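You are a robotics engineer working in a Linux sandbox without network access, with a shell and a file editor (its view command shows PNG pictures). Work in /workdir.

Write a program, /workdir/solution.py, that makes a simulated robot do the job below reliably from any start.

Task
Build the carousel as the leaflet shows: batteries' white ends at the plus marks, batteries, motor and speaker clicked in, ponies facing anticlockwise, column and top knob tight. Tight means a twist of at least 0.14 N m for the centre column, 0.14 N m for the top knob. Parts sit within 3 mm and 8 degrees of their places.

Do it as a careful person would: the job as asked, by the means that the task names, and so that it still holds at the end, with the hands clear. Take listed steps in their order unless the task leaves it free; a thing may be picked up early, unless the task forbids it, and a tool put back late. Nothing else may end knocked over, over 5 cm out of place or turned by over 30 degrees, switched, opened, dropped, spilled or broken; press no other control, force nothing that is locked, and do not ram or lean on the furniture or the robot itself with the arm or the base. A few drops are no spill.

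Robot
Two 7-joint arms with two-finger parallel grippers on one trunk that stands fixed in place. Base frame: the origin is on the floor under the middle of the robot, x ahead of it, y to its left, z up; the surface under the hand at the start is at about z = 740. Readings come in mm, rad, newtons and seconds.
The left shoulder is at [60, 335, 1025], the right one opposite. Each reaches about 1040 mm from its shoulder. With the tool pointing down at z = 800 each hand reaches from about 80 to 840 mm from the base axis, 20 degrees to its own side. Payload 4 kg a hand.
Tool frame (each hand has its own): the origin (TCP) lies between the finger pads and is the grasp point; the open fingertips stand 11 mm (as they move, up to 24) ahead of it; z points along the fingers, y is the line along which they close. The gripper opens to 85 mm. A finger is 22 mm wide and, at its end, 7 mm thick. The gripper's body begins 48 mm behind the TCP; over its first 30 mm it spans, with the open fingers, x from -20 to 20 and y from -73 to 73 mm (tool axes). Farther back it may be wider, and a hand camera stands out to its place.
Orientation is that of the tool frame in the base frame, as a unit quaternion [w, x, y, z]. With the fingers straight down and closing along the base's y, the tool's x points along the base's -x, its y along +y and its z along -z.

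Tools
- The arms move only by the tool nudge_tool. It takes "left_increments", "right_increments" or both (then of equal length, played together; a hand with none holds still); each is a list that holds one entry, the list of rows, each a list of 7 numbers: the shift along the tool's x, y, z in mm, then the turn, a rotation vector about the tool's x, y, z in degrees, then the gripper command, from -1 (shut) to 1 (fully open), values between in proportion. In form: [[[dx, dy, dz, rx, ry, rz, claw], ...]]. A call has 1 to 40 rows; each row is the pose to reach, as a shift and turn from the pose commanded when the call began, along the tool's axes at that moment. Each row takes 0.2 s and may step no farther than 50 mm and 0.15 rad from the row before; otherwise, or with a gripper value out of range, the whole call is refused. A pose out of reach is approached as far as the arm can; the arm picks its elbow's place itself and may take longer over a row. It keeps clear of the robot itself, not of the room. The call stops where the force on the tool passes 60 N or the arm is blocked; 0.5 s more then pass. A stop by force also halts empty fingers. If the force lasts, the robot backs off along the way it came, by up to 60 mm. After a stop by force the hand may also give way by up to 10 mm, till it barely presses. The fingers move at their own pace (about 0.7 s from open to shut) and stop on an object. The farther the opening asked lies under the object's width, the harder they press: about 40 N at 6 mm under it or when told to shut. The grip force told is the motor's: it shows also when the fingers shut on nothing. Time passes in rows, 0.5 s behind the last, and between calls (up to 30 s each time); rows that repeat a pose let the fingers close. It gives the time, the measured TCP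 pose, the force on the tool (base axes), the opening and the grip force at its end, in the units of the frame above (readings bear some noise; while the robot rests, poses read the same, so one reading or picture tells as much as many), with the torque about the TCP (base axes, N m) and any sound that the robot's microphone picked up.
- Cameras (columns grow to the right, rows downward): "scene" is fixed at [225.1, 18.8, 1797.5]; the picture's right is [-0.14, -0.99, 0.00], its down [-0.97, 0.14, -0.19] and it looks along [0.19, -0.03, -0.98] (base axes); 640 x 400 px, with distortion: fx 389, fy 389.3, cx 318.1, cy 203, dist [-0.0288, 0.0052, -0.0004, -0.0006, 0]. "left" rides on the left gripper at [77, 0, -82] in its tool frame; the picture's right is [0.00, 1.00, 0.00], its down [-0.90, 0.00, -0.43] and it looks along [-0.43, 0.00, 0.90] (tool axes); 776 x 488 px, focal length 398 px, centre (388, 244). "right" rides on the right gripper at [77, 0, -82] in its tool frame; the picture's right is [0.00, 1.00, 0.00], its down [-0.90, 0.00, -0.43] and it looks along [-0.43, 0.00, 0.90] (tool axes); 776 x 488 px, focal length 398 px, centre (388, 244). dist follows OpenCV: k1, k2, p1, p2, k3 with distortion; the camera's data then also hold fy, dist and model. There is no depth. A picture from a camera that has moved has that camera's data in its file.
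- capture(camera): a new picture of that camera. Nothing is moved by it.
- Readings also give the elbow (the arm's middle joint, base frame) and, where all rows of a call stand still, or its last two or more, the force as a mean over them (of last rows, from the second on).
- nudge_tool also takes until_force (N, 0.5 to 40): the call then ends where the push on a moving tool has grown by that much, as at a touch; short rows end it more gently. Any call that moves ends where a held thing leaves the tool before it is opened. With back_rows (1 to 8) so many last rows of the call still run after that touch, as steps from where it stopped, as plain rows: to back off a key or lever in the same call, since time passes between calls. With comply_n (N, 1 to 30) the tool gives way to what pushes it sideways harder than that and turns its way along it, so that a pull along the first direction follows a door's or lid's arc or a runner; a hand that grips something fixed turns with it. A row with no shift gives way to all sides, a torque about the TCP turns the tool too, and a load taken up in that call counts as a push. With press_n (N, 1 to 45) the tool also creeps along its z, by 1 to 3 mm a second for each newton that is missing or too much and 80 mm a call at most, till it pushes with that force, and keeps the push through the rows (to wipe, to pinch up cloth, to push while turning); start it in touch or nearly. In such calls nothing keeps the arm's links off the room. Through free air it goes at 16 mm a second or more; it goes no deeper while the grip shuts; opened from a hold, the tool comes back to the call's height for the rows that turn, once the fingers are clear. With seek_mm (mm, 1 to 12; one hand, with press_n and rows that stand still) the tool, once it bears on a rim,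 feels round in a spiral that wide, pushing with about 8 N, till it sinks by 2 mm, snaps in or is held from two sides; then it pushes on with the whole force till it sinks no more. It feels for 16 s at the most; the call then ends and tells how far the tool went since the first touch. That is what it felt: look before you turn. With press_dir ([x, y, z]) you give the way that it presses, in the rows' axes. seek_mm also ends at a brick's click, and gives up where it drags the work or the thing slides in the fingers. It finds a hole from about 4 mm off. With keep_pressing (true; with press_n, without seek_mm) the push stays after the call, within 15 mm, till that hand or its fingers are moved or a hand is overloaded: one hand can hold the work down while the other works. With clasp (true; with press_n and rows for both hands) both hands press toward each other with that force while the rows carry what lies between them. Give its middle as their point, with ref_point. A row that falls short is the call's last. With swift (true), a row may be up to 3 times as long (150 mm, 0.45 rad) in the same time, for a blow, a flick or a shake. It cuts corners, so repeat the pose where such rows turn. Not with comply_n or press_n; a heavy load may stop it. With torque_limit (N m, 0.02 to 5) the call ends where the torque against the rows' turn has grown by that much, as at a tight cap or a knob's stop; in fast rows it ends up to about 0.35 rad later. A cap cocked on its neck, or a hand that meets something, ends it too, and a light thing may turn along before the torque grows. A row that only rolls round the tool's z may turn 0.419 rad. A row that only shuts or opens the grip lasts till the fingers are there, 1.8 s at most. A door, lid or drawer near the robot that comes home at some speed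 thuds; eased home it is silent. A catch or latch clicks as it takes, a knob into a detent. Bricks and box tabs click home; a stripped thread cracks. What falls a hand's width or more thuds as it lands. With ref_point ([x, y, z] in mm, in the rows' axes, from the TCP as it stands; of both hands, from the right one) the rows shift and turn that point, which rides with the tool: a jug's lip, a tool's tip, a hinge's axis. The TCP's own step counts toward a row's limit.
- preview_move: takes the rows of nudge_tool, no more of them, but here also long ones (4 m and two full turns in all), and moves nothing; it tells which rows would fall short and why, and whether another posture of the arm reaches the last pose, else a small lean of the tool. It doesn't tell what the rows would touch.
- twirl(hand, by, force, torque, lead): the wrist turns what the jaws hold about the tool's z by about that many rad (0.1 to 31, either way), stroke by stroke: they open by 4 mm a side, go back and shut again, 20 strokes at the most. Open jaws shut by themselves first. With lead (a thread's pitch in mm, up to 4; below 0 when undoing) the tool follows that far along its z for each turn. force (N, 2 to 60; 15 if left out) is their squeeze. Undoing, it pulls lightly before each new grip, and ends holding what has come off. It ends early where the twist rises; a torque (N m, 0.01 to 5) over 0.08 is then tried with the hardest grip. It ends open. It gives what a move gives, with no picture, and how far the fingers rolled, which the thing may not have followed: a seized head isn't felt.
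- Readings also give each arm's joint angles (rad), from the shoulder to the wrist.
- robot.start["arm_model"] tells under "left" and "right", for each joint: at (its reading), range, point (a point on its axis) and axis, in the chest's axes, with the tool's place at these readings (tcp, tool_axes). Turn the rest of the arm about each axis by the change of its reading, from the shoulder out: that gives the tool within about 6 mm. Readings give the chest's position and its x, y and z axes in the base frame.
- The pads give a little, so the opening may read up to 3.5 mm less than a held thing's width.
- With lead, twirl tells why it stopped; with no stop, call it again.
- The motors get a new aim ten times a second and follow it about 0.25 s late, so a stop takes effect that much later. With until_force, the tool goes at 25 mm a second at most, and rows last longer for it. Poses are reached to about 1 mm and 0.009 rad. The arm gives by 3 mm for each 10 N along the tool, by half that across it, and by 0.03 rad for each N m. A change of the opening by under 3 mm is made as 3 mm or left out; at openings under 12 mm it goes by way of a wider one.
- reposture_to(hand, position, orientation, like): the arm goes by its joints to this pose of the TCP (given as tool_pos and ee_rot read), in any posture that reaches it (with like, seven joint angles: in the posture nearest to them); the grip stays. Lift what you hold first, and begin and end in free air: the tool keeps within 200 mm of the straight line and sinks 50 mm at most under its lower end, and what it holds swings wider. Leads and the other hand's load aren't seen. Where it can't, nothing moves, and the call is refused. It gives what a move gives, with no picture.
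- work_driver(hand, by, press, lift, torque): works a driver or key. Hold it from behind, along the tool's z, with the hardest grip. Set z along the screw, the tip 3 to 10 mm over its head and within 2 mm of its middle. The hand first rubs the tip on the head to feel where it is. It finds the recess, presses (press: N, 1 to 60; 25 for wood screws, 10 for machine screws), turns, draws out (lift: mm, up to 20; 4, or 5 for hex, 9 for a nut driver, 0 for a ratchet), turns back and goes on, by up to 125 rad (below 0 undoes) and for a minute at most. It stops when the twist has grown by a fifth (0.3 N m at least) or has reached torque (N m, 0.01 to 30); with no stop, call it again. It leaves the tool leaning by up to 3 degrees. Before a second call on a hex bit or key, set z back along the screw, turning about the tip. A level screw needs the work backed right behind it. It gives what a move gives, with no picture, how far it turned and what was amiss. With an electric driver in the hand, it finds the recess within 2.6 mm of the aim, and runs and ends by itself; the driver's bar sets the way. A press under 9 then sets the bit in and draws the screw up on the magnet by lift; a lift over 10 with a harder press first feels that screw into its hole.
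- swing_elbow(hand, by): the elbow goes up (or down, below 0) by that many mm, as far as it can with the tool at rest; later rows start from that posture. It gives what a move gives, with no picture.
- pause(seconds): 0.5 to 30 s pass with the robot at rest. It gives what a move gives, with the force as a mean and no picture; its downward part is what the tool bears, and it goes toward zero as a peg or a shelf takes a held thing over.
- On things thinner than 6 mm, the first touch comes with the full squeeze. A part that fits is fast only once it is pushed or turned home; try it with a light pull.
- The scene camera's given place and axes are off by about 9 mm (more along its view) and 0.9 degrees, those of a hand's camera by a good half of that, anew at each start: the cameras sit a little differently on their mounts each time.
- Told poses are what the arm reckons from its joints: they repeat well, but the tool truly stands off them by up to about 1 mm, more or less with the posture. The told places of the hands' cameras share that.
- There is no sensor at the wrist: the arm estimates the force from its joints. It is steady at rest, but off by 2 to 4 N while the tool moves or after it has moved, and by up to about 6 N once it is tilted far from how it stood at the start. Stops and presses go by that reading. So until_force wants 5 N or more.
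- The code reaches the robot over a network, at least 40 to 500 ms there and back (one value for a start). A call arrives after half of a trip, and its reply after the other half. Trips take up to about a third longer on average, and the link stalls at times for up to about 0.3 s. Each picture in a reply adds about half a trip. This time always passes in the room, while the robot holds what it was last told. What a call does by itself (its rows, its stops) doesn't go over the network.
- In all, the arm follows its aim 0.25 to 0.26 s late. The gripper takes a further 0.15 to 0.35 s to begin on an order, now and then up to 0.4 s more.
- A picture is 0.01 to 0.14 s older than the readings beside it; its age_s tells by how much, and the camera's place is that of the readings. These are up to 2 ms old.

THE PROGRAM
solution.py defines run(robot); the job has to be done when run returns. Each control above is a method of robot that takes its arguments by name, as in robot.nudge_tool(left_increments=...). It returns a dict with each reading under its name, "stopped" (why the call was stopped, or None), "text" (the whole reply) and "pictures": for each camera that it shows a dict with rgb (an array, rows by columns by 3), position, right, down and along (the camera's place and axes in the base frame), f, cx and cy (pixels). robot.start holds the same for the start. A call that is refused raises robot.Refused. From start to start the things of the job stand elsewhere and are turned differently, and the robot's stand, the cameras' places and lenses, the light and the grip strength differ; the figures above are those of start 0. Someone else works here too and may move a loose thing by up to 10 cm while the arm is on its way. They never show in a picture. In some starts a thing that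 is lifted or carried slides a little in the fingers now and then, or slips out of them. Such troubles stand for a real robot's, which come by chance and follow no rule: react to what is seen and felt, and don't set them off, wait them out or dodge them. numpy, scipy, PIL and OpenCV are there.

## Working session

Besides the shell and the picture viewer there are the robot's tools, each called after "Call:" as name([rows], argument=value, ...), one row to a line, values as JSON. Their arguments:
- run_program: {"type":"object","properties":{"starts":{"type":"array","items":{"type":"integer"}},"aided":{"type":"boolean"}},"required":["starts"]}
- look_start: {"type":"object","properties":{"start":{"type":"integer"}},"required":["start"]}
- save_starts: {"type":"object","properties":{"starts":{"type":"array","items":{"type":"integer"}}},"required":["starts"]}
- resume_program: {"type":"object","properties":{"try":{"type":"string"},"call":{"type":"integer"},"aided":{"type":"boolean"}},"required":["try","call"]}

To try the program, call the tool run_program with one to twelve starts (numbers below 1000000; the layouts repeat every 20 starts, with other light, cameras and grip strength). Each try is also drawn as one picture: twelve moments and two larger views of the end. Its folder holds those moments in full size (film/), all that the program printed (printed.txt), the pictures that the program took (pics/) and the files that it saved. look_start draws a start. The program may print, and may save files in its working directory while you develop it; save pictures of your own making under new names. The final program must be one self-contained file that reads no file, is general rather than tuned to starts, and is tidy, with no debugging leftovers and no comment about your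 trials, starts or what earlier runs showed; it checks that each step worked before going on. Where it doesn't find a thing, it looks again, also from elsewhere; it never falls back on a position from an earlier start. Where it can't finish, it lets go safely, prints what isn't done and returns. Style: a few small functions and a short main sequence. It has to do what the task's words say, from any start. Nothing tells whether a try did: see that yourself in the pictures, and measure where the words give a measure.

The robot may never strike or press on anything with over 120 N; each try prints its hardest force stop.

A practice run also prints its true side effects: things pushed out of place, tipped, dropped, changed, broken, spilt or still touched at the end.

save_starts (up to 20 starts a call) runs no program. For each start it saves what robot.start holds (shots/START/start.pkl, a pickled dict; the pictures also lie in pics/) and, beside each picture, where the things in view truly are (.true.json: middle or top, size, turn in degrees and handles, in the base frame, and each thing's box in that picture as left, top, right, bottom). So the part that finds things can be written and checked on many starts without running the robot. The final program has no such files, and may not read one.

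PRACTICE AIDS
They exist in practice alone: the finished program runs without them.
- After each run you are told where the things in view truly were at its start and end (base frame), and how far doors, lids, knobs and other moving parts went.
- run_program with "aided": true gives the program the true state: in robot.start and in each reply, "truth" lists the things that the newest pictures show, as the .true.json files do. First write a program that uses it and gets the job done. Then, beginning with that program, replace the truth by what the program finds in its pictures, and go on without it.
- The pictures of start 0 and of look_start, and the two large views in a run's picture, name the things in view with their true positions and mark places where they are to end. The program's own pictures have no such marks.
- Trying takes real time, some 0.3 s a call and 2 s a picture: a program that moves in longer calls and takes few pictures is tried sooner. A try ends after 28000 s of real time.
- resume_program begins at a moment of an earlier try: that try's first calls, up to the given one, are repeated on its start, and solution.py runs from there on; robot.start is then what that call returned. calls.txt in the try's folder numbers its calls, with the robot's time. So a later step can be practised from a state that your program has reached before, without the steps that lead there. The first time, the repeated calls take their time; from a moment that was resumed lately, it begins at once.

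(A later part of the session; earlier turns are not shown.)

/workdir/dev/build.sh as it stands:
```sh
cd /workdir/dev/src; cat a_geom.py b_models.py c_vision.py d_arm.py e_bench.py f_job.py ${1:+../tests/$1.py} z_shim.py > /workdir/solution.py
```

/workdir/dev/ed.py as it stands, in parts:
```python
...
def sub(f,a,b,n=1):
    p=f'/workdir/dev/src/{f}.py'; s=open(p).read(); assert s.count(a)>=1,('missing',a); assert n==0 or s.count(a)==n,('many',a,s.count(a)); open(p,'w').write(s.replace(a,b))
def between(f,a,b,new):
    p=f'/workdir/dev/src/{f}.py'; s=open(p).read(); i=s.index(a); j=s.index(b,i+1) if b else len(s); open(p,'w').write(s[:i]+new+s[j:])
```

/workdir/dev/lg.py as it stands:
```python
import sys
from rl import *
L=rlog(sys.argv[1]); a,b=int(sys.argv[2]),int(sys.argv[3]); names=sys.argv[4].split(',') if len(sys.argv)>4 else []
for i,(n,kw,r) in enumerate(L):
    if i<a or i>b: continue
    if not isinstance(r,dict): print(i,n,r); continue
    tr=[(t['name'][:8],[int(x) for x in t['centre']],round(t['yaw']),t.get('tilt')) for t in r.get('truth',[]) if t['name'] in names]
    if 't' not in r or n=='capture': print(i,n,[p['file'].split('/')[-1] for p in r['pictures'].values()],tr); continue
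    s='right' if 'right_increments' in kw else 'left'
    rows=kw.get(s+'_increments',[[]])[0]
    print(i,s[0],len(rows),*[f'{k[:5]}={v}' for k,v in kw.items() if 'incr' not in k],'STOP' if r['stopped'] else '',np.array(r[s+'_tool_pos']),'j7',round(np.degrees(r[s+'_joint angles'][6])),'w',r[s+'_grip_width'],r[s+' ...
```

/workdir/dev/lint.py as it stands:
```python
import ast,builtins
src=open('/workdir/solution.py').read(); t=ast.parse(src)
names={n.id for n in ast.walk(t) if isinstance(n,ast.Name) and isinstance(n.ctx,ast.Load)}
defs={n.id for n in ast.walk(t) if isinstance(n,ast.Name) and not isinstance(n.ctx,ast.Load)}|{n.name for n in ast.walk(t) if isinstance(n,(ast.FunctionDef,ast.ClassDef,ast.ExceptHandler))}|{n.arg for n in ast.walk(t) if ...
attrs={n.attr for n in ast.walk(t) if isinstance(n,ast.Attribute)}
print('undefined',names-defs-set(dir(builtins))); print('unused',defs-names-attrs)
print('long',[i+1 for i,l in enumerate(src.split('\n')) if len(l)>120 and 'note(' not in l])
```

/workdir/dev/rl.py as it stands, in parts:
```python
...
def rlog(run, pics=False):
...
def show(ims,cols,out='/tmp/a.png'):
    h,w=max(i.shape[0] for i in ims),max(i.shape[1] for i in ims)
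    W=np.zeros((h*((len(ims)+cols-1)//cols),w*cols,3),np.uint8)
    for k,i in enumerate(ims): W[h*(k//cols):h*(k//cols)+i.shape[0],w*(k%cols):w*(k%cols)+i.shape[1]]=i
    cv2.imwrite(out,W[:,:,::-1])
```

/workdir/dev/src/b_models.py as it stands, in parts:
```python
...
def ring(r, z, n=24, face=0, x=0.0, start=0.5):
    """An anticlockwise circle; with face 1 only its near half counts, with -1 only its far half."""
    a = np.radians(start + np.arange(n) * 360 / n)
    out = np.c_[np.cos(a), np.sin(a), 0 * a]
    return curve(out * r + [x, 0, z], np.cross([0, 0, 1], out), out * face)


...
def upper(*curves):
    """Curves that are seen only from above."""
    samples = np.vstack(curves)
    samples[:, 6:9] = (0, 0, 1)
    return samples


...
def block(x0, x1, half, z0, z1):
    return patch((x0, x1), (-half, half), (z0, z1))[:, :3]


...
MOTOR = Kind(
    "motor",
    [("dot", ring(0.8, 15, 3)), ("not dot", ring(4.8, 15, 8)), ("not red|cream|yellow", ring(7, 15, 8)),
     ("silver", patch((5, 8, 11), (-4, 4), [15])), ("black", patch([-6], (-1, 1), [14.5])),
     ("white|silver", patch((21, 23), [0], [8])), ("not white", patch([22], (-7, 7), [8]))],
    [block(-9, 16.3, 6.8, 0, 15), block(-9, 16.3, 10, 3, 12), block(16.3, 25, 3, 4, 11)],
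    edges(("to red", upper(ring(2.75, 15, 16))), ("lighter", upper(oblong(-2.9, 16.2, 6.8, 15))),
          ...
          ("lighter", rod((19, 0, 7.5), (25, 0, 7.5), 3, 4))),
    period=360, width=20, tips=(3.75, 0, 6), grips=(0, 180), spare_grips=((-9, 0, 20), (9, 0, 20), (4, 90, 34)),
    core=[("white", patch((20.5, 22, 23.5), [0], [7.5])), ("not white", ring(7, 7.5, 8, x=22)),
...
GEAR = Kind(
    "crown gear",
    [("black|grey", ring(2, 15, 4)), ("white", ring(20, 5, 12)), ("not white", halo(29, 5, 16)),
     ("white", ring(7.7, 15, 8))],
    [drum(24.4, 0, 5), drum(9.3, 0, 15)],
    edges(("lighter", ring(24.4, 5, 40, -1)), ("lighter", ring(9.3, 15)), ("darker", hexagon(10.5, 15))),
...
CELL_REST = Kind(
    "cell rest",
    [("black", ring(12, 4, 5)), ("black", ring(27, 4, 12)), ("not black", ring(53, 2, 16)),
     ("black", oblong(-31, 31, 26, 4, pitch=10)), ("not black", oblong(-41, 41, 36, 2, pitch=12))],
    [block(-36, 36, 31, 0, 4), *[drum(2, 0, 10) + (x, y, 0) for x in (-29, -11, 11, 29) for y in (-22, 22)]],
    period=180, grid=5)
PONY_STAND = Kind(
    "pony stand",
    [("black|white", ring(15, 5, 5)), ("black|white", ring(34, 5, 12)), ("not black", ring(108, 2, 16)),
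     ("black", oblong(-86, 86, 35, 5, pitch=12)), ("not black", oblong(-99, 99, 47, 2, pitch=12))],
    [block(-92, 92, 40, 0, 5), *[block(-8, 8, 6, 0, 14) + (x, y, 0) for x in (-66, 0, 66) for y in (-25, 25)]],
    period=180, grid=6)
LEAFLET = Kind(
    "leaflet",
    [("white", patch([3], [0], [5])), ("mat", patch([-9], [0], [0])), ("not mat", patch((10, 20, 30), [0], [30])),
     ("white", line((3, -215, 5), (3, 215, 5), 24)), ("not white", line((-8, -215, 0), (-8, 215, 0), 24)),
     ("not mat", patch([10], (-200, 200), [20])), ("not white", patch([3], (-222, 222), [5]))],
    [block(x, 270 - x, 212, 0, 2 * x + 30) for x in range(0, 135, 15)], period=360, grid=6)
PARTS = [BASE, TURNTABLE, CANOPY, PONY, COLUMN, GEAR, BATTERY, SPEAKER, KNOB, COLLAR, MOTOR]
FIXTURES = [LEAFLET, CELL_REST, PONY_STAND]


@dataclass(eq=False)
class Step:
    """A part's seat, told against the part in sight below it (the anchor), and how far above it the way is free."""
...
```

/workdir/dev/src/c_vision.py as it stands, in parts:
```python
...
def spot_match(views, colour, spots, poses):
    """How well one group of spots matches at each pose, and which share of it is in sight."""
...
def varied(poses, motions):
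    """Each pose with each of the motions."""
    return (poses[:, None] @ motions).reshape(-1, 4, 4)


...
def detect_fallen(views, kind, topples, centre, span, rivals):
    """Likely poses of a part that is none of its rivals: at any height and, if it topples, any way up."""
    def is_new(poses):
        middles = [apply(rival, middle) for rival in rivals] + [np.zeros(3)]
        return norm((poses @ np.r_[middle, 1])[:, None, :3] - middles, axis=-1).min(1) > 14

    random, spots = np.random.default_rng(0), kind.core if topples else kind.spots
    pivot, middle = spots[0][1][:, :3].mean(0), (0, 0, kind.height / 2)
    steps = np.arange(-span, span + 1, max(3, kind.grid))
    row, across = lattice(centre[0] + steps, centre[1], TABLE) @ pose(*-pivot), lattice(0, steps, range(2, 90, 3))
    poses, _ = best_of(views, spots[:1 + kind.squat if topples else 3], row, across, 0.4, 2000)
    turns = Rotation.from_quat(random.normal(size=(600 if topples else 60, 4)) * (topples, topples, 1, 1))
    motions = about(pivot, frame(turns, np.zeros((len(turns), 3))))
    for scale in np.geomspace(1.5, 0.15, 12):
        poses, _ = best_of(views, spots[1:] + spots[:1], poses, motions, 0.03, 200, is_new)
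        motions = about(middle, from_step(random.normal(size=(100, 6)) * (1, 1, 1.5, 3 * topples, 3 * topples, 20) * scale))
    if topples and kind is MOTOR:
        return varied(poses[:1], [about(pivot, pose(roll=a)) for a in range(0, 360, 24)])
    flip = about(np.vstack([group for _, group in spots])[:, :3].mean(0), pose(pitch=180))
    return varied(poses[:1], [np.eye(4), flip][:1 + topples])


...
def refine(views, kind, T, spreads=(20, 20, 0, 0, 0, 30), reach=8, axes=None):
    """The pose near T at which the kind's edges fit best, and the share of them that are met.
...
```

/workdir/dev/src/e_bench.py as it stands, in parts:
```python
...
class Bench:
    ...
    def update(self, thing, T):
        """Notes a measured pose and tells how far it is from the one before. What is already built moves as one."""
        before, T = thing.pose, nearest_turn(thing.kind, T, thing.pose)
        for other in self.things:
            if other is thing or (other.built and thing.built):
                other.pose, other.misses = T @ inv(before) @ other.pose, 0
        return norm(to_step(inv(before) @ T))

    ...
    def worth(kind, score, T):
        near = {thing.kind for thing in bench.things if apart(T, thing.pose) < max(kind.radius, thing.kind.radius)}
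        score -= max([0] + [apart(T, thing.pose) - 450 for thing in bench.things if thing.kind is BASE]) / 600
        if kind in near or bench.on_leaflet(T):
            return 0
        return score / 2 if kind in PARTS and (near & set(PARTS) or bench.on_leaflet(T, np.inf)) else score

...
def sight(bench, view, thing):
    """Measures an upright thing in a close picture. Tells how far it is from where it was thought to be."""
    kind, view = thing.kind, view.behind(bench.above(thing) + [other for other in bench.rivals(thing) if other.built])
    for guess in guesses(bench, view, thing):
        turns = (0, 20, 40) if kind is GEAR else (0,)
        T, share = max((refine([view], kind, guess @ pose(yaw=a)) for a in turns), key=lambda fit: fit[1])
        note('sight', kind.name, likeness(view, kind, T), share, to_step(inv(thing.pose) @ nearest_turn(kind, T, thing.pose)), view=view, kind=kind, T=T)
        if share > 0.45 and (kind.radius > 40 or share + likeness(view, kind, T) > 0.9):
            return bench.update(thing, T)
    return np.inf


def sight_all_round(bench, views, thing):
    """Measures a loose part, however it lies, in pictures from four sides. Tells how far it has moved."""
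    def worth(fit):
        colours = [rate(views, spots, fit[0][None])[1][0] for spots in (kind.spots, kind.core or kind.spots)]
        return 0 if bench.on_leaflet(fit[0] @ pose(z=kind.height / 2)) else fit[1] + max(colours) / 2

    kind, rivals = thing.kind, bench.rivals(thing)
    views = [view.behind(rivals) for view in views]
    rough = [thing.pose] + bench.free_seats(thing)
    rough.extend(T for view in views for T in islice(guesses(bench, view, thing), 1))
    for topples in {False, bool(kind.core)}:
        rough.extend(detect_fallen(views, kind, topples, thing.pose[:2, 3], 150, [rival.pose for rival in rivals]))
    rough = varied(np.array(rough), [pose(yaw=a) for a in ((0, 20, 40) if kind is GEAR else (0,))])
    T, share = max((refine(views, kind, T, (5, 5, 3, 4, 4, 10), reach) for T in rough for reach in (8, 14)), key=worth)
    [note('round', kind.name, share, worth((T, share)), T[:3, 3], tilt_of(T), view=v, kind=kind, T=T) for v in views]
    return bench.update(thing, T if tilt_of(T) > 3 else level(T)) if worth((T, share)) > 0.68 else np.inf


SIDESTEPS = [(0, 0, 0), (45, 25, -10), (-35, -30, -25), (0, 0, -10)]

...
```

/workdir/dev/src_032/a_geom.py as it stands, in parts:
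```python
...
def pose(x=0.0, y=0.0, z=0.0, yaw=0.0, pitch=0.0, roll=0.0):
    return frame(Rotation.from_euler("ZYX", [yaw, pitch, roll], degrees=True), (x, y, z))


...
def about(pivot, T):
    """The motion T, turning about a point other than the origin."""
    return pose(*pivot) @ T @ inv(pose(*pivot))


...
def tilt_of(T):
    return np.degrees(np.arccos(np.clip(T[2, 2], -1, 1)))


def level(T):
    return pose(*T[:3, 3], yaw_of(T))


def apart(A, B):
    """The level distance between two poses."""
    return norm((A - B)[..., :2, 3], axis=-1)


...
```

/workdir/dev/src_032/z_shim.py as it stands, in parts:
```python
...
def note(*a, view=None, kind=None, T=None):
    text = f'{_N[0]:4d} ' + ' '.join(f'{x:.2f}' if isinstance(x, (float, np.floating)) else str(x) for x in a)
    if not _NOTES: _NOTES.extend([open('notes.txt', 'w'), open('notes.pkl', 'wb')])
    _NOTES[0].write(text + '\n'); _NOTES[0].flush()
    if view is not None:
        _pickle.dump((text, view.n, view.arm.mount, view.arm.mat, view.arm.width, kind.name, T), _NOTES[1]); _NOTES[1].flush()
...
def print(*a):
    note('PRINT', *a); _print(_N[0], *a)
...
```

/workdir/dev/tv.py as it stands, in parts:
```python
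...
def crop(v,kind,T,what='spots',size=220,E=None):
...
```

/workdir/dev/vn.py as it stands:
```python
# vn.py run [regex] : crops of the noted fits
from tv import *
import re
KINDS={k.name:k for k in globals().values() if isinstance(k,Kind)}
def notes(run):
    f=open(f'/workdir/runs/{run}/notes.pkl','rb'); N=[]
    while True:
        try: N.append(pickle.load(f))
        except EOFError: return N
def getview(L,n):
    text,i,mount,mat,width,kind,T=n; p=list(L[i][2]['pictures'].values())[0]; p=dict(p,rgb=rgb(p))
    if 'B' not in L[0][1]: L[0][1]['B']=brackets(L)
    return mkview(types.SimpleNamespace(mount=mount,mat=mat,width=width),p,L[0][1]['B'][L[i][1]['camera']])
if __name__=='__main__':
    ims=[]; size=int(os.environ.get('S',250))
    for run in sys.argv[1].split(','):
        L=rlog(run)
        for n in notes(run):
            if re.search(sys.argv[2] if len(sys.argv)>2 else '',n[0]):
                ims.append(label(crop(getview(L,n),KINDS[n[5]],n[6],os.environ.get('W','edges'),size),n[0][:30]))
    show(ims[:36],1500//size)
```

```bash
cd /workdir/dev && python - <<'E'
from vn import *
ims=[]
for run in ('035_start62','031_start62','031_start61','032_start40','032_start64','031_start67'):
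  L=rlog(run); N=[n for n in notes(run) if 'round motor' in n[0]]
  for k in range(0,min(len(N),100 if run[2]=='5' else 8),4):
    ns=N[k:k+4]; V=[getview(L,n) for n in ns]; T=ns[0][6]
    top,bottom=sorted((T,T@pose(z=15,roll=180)),key=tilt_of); g=upper(ring(1,15,6))
    t=[t for n in ns for t in L[n[1]][2]['truth'] if 'motor' in t['name']][0]
    print(run[:3],ns[0][0][:4],t['tilt'],round(tilt_of(top)),spot_match(V,'dot',g,top[None])[0],end=' | ')
    if t['tilt']<90 and len(ims)<24 and k%8==0: ims+=[crop(v,MOTOR,top,'edges',185) for v in V]
show(ims,8)
E
```

```text
035   30 124 57 [0.01] | 035   40 124 56 [0.01] | 035   64 56 21 [0.02] | 035   72 56 56 [0.32] | 035   80 56 56 [0.26] | 035   90 56 57 [0.13] | 035  111 124 57 [0.01] | 035  119 124 57 [0.01] | 035  142 56 29 [0.02] | 035  150 56 56 [0.29] | 035  158 56 56 [0.31] | 035  167 56 56 [0.26] | 035  188 124 57 [0.01] | 035  196 124 57 [0.01] | 035  219 56 58 [0.28] | 035  227 56 60 [0.27] | 035  249 124 57 [0.01] | 035  262 124 57 [0.01] | 035  283 56 58 [0.27] | 035  291 56 56 [0.26] | 035  314 180 2 [0.02] | 035  327 180 1 [0.02] | 035  350 101 81 [0.01] | 035  362 101 80 [0.01] | 035  385 0 3 [0.75] | 031  233 0 1 [0.73] | 031  243 0 0 [0.77] | 031  172 0 1 [0.98] | 031  182 0 0 [0.98] | 032  198 0 1 [0.76] | 032  208 0 0 [0.8] | 032  376 0 1 [0.88] | 032  386 0 0 [0.81] | 031  165 0 1 [0.84] | 031  175 0 0 [0.79] | 
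```

View /tmp/a.png

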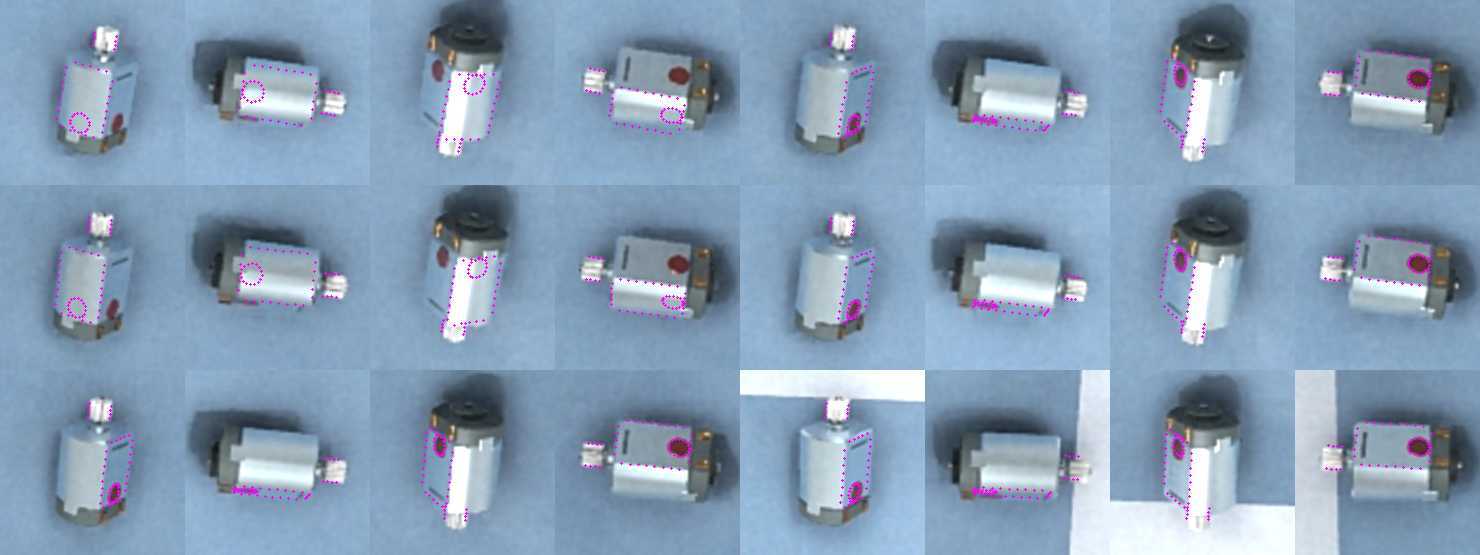

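```bash
cd /workdir/dev && cat > /tmp/e6.py <<'E'
from ed import *
sub('c_vision','''    if topples and kind is MOTOR:
        return varied(poses[:1], [about(pivot, pose(roll=a)) for a in range(0, 360, 24)])
''','')
between('e_bench','''    rough = varied(np.array(rough)''','SIDESTEPS =','''    for _ in range(2):
        starts = varied(np.array(rough), LOOKALIKES.get(kind, [np.eye(4)]))
        fit = max((refine(views, kind, T, (5, 5, 3, 4, 4, 10), reach) for T in starts for reach in (8, 14)), key=worth)
        rough = [fit[0]]
    T = dot_side(views, fit[0]) if kind is MOTOR else fit[0]
    [note('round', kind.name, fit[1], worth(fit), T[:3, 3], tilt_of(T), view=v, kind=kind, T=T) for v in views]
    return bench.update(thing, T if tilt_of(T) > 3 else level(T)) if worth(fit) > 0.68 else np.inf


''')
sub('e_bench','''        turns = (0, 20, 40) if kind is GEAR else (0,)
        T, share = max((refine([view], kind, guess @ pose(yaw=a)) for a in turns), key=lambda fit: fit[1])
''','''        starts = guess @ LOOKALIKES[GEAR] if kind is GEAR else [guess]
        T, share = max((refine([view], kind, start) for start in starts), key=lambda fit: fit[1])
''')
sub('b_models','''FIXTURES = [LEAFLET, CELL_REST, PONY_STAND]
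''','''FIXTURES = [LEAFLET, CELL_REST, PONY_STAND]
# Turns that a part's colours do not tell apart.
LOOKALIKES = {GEAR: [pose(yaw=a) for a in (0, 20, 40)],
              MOTOR: [about((0, 0, 7.5), pose(roll=a)) for a in range(0, 360, 24)]}
''')
sub('b_models','(4, 90, 34)','(3, 90, 36.5)')
sub('b_models','block(16.3, 25, 3, 4, 11)]','block(-11.5, 25, 3, 4, 11)]')
open('src/c_vision.py','a').write('''def dot_side(views, T):
    """The motor's two flat sides look alike but for the dot. Gives the pose, this or its upturned twin, that agrees."""
    up, down = sorted((T, T @ pose(z=MOTOR.height, roll=180)), key=tilt_of)
    return up if spot_match(views, "dot|red", upper(ring(1, MOTOR.height, 6)), up[None])[0][0] > 0.08 else down


''')
E
PYTHONPATH=. python /tmp/e6.py && sh build.sh && python lint.py && python t_round.py 035_start62:64,142,90,350,385,417,314 032_start67:408  031_start71:motor 032_start40:motor; python mkr.py 032_start71 170 3
```

```text
undefined set()
unused {'_tb', 'debug_hold', '__getattr__', '_'}
long [302, 320, 336, 356, 367, 628, 658, 1262, 1285, 1294, 1302, 1323, 1587, 1692, 1708]
035_start62   64 round motor 0.70 0.99 [459.51  35.55 757.2 ] 154.62 44s True [459.  39. 750.] ([452.0, 39.0, 750.0], 56)
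035_start62  142 round motor 0.76 1.02 [459.5   33.3  756.94] 151.87 42s True [460.  37. 750.] ([452.0, 36.0, 750.0], 56)
035_start62   90 round motor 0.75 1.00 [459.61  32.28 744.32] 57.67 40s True [460.  39. 748.] ([452.0, 39.0, 750.0], 56)
035_start62  350 round motor 0.71 1.02 [478.59 -53.41 751.67] 100.61 37s True [478. -61. 750.] ([472.0, -61.0, 750.0], 101)
035_start62  385 round motor 0.94 1.22 [478.72 -53.02 739.77] 0.75 40s True [479. -53. 747.] ([472.0, -54.0, 747.0], 0)
035_start62  417 round motor 0.96 1.25 [478.39 -53.03 739.89] 1.23 43s True [478. -53. 747.] ([472.0, -54.0, 747.0], 0)
035_start62  314 round motor 0.95 1.29 [477.52 -52.15 754.69] 179.87 37s True [478. -52. 747.] ([471.0, -53.0, 747.0], 180)
032_start67  408 round motor 0.75 1.04 [571.61  26.88 763.01] 177.68 30s True [572.  27. 756.] ([564.0, 28.0, 754.0], 101)
031_start71  228 round motor 0.71 0.98 [561.21 -63.   749.87] 20.80 33s True [559. -62. 757.] ([553.0, -60.0, 754.0], 21)
032_start40  198 round motor 0.90 1.21 [426.09 -94.43 740.08] 0.64 39s True [426. -94. 748.] ([422.0, -89.0, 747.0], 0)
```

Call:
resume_program(try="032_start71", call=169, aided=true)

```text
start 71: the program ran to its end; ended at 2710 s after 476 calls; force stops 0; side effects: ca base is still touched; picture: runs/036_start71/film.png
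truly, at the start (base frame, mm): carousel base middle [515.0, -47.0, 768.0], turned -109.0 degrees; crown gear middle [396.0, -288.0, 748.0], turned -68.0 degrees; turntable middle [612.0, 247.0, 748.0], turned 136.0 degrees; pony middle [351.0, 257.0, 787.0], turned -91.0 degrees; pony middle [350.0, 191.0, 787.0], turned -91.0 degrees; pony middle [348.0, 125.0, 787.0], turned -91.0 degrees; pony middle [401.0, 256.0, 787.0], turned -91.0 degrees; pony middle [400.0, 190.0, 787.0], turned -91.0 degrees; pony middle [398.0, 124.0, 787.0], turned -91.0 degrees; striped canopy middle [546.0, -261.0, 760.0], turned -94.0 degrees; collar middle [511.0, -396.0, 744.0], turned 97.0 degrees; battery middle [324.0, -326.0, 747.0], turned -142.0 degrees; battery middle [400.0, -379.0, 747.0], turned -166.0 degrees; carousel motor middle [300.0, -47.0, 747.0], turned -67.0 degrees; speaker middle [375.0, -64.0, 746.0], turned -110.0 degrees; centre column middle [636.0, -403.0, 801.0], turned -93.0 degrees
truly, at the end (base frame, mm): carousel base middle [503.0, -54.0, 768.0], turned -113.0 degrees; crown gear middle [396.0, -288.0, 748.0], turned -68.0 degrees; turntable middle [612.0, 247.0, 748.0], turned 136.0 degrees; pony middle [351.0, 257.0, 787.0], turned -91.0 degrees; pony middle [350.0, 191.0, 787.0], turned -91.0 degrees; pony middle [348.0, 125.0, 787.0], turned -91.0 degrees; pony middle [401.0, 256.0, 787.0], turned -91.0 degrees; pony middle [400.0, 190.0, 787.0], turned -91.0 degrees; pony middle [398.0, 124.0, 787.0], turned -91.0 degrees; striped canopy middle [546.0, -261.0, 760.0], turned -94.0 degrees; collar middle [511.0, -396.0, 744.0], turned 97.0 degrees; battery middle [486.0, -94.0, 755.0], turned -113.0 degrees; battery middle [520.0, -15.0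, 755.0], turned -113.0 degrees; carousel motor middle [527.0, -99.0, 754.0], turned 58.0 degrees; speaker middle [457.0, -35.0, 750.0], turned -164.0 degrees; centre column middle [636.0, -403.0, 801.0], turned -93.0 degrees
66 Trouble: the fingers met something beside the motor.
89 Trouble: the fingers met something beside the motor.
134 Trouble: the fingers met something beside the motor.
181 Trouble: the fingers met something beside the motor.
206 Trouble: the fingers met something beside the motor.
253 Trouble: the fingers met something beside the motor.
320 Trouble: the fingers met something beside the motor.
451 Trouble: the fingers met something beside the motor.
476 Trouble: the fingers met something beside the motor.
476 FAILED 9 tries did not work
```

```bash
cd /workdir/dev && ./nt $(ls ../runs | tail -1) 22 999 | grep -v found | head -40; python mkr.py 032_start64 510 6; python lg.py 032_start64 508 511 | cut -c1-50
```

```text
 22 missing []
 30 round motor 0.86 1.13 [550.12 -85.18 757.9 ] 123.34
 32 plan motor left 190.41 False 20.01 [541. -88. 775. 0. 0. 17.] [473. 160. 777. -0. 0. 23.]
 41 round motor 0.77 1.06 [544.01 -96.81 762.74] 110.59
 51 round motor 0.83 1.11 [549.77 -85.2 758.28] 123.13
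 53 plan motor left 190.51 False 19.99 [541. -88. 775. 0. 0. 17.] [473. 160. 777. -0. 0. 23.]
 63 round motor 0.80 1.08 [550.99 -84.77 758. ] 122.12
 66 PRINT Trouble: the fingers met something beside the motor.
 76 round motor 0.88 1.16 [549.94 -85.19 758.21] 123.33
 78 plan motor right 175.44 False 0.00 [568. -74. 772. 14. 14. -72.] [550. -92. 772. 14. 14. -71.]
 86 round motor 0.83 1.11 [549.89 -85.21 758.14] 123.26
 89 PRINT Trouble: the fingers met something beside the motor.
 99 round motor 0.87 1.15 [550.02 -85.24 758.27] 123.30
 101 plan motor left 193.35 False 36.59 [539. -93. 775. 13. -6. -73.] [553. 98. 768. -56. 1. -65.]
 110 round motor 0.78 1.07 [544.27 -96.92 762.55] 109.40
 119 round motor 0.85 1.12 [549.93 -85.25 758.08] 123.33
 121 plan motor left 193.55 False 36.52 [539. -93. 775. 13. -6. -73.] [553. 98. 768. -56. 0. -64.]
 131 round motor 0.75 1.02 [551.15 -84.83 757.94] 121.65
 134 PRINT Trouble: the fingers met something beside the motor.
 144 round motor 0.90 1.18 [550.07 -85.24 757.75] 123.29
 146 plan motor right 155.44 False 0.00 [568. -74. 772. 14. 14. -72.] [551. -92. 772. 14. 14. -71.]
 154 round motor 0.90 1.17 [549.96 -85.29 758.23] 123.31
 167 round motor 0.87 1.15 [549.85 -85.18 757.98] 123.18
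 169 plan motor left 190.50 False 20.00 [541. -88. 775. 0. 0. 17.] [473. 160. 777. -0. -0. 23.]
 178 round motor 0.80 1.06 [550.71 -84.76 757.84] 122.46
 181 PRINT Trouble: the fingers met something beside the motor.
 191 round motor 0.86 1.13 [549.7 -85.35 758.14] 123.17
 193 plan motor left 193.55 False 36.51 [539. -93. 775. 13. -6. -73.] [553. 98. 768. -56. -0. -64.]
 203 round motor 0.83 1.10 [551.02 -84.86 758.02] 122.14
 206 PRINT Trouble: the fingers met something beside the motor.
 216 round motor 0.88 1.17 [549.78 -85.29 757.88] 123.25
 218 plan motor right 175.44 False 0.00 [568. -74. 772. 14. 14. -72.] [550. -92. 772. 14. 14. -71.]
 226 round motor 0.87 1.14 [549.74 -85.24 758.23] 123.14
 239 round motor 0.85 1.13 [548.16 -86.55 758.47] 123.36
 241 plan motor left 190.50 False 36.55 [536. -96. 774. 18. -8. -73.] [533. 96. 770. -50. -0. -63.]
 250 round motor 0.80 1.07 [549.14 -86.13 758.05] 121.63
 253 PRINT Trouble: the fingers met something beside the motor.
 264 round motor 0.87 1.14 [548.13 -86.62 758.28] 123.13
 266 plan motor left 190.67 False 19.99 [539. -89. 775. 0. 0. 17.] [633. 100. 777. -0. -0. 22.]
 276 round motor 0.76 1.04 [542.5 -98.27 761.9 ] 109.49
508 capture ['558_left.png'] []
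509 l 15  [594.1 158.3 891.3] j7 33 w 80.0 0.0 F [
510 capture ['560_left.png'] []
511 l 15  [597.3 172.1 891. ] j7 -45 w 80.0 0.2 F 
```

Call:
resume_program(try="032_start64", call=509, aided=true)

```text
start 64: the program ran to its end; ended at 2097 s after 197 calls; force stops 0; side effects: none; picture: runs/037_start64/film.png
truly, at the start (base frame, mm): carousel base middle [587.0, 153.0, 768.0], turned -90.0 degrees; crown gear middle [420.0, -292.0, 748.0], turned 61.0 degrees; turntable middle [630.0, 425.0, 748.0], turned -141.0 degrees; pony middle [401.0, 461.0, 787.0], turned -112.0 degrees; pony middle [377.0, 400.0, 787.0], turned -112.0 degrees; pony middle [352.0, 338.0, 787.0], turned -112.0 degrees; pony middle [448.0, 442.0, 787.0], turned -112.0 degrees; pony middle [423.0, 381.0, 787.0], turned -112.0 degrees; pony middle [399.0, 320.0, 787.0], turned -112.0 degrees; striped canopy middle [615.0, -54.0, 760.0], turned 23.0 degrees; collar middle [360.0, 73.0, 744.0], turned 27.0 degrees; battery middle [357.0, 189.0, 747.0], turned -147.0 degrees; battery middle [474.0, 15.0, 747.0], turned -160.0 degrees; carousel motor middle [442.0, -67.0, 747.0], turned -116.0 degrees; speaker middle [426.0, 156.0, 746.0], turned -140.0 degrees; centre column middle [459.0, -149.0, 801.0], turned -71.0 degrees
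truly, at the end (base frame, mm): carousel base middle [592.0, 166.0, 768.0], turned -94.0 degrees; turntable middle [592.0, 166.0, 778.0], turned -155.0 degrees; pony middle [401.0, 461.0, 787.0], turned -112.0 degrees; pony middle [377.0, 400.0, 787.0], turned -112.0 degrees; pony middle [352.0, 338.0, 787.0], turned -112.0 degrees; pony middle [448.0, 442.0, 787.0], turned -112.0 degrees; pony middle [423.0, 381.0, 787.0], turned -112.0 degrees; pony middle [399.0, 320.0, 787.0], turned -112.0 degrees; striped canopy middle [615.0, -54.0, 760.0], turned 23.0 degrees; collar middle [360.0, 73.0, 744.0], turned 27.0 degrees; centre column middle [592.0, 166.0, 847.0], turned -52.0 degrees; top knob middle [346.0, -84.0, 755.0], turned -85.0 degrees; leaflet middle [832.0, 56.0, 873.0], turned -90.0 degrees; bridge plate middle [497.0, -495.0, 746.0], turned -93.0 degrees; cell rest middle [407.0, 5.0, 745.0], turned -90.0 degrees; pony stand middle [400.0, 391.0, 747.0], turned -112.0 degrees
43 Trouble: the fingers met something beside the centre column.
65 Trouble: the fingers met something beside the centre column.
87 Trouble: the fingers met something beside the centre column.
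109 Trouble: the fingers met something beside the centre column.
197 step done
```

```bash
cd /workdir/dev && ./nt $(ls ../runs | tail -1) 22 999 | grep -v "found\|stroke" | head -40; python mkr.py 032_start64 74 0; python lg.py 032_start64 72 75 | cut -c1-50
```

```text
 30 round centre column 0.73 1.06 [551.41 85.61 780.05] 86.72
 32 plan centre column left 136.33 False 21 [566. 171. 797. -56. 10. -82.] [429. 72. 827. 19. 23. -5.]
 40 round centre column 0.75 1.09 [551.48 85.58 780.11] 86.82
 43 PRINT Trouble: the fingers met something beside the centre column.
 52 round centre column 0.70 1.05 [552.03 85.21 779.66] 86.48
 54 plan centre column left 143.95 False 21 [563. 151. 801. -31. 5. -79.] [421. 63. 808. 55. 5. -48.]
 62 round centre column 0.74 1.08 [552.08 85.27 779.93] 86.54
 65 PRINT Trouble: the fingers met something beside the centre column.
 74 round centre column 0.73 1.07 [552.17 85.37 780.37] 87.03
 76 plan centre column left 145.42 False 21 [566. 171. 797. -56. 9. -81.] [491. 75. 827. 13. 27. 6.]
 84 round centre column 0.73 1.08 [552.14 85.33 780.28] 86.81
 87 PRINT Trouble: the fingers met something beside the centre column.
 96 round centre column 0.68 1.02 [552.4 85.02 779.71] 86.68
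 98 plan centre column left 152.61 False 21 [562. 141. 795. -56. 9. -78.] [491. 75. 797. 13. 27. 6.]
 106 round centre column 0.71 1.05 [552.24 85.16 779.88] 86.49
 109 PRINT Trouble: the fingers met something beside the centre column.
 118 round centre column 0.72 1.05 [551.66 85.65 780.52] 87.10
 120 plan centre column left 154.17 False 21 [559. 127. 795. -56. 10. -77.] [491. 75. 782. 13. 27. 6.]
 128 round centre column 0.72 1.06 [551.58 85.38 780.17] 86.82
 132 gripped centre column 19.50 41.1
 149 round centre column 0.80 1.24 [479.8 80.73 741.78] 0.08
 152 plan centre column left 0.00 True 21 [480. 81. 828. 0. 0. 6.] [591. 167. 872. 0. 0. -2.]
 160 round centre column 0.85 1.29 [479.82 80.63 741.57] 0.05
 165 gripped centre column 21.10 41.2
 170 insert centre column (0, 0) [ 0.53 -0.64 5.88] False z 51.88
 191 > stopped in row 30 (left hand): the torque grew by the amount asked
 197 PRINT step done

72 l 24  [578.9 106.6 890.4] j7 125 w 80.0 0.2 F [
73 capture ['090_left.png'] []
74 l 15  [591.6 100.7 889.7] j7 47 w 80.0 0.1 F [0
75 capture ['092_left.png'] []
```

```bash
cd /workdir/dev && cat build.sh && sh build.sh && wc -l /workdir/solution.py src/* && python lint.py
```

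```text
cd /workdir/dev/src; cat a_geom.py b_models.py c_vision.py d_arm.py e_bench.py f_job.py ${1:+../tests/$1.py} z_shim.py > /workdir/solution.py
  1723 /workdir/solution.py
    90 src/a_geom.py
   355 src/b_models.py
   264 src/c_vision.py
   139 src/d_arm.py
   352 src/e_bench.py
   480 src/f_job.py
    43 src/z_shim.py
  3446 total
undefined set()
unused {'__getattr__', '_tb', '_', 'debug_hold'}
long [302, 320, 336, 356, 367, 628, 658, 1262, 1285, 1294, 1302, 1323, 1587, 1692, 1708]
```

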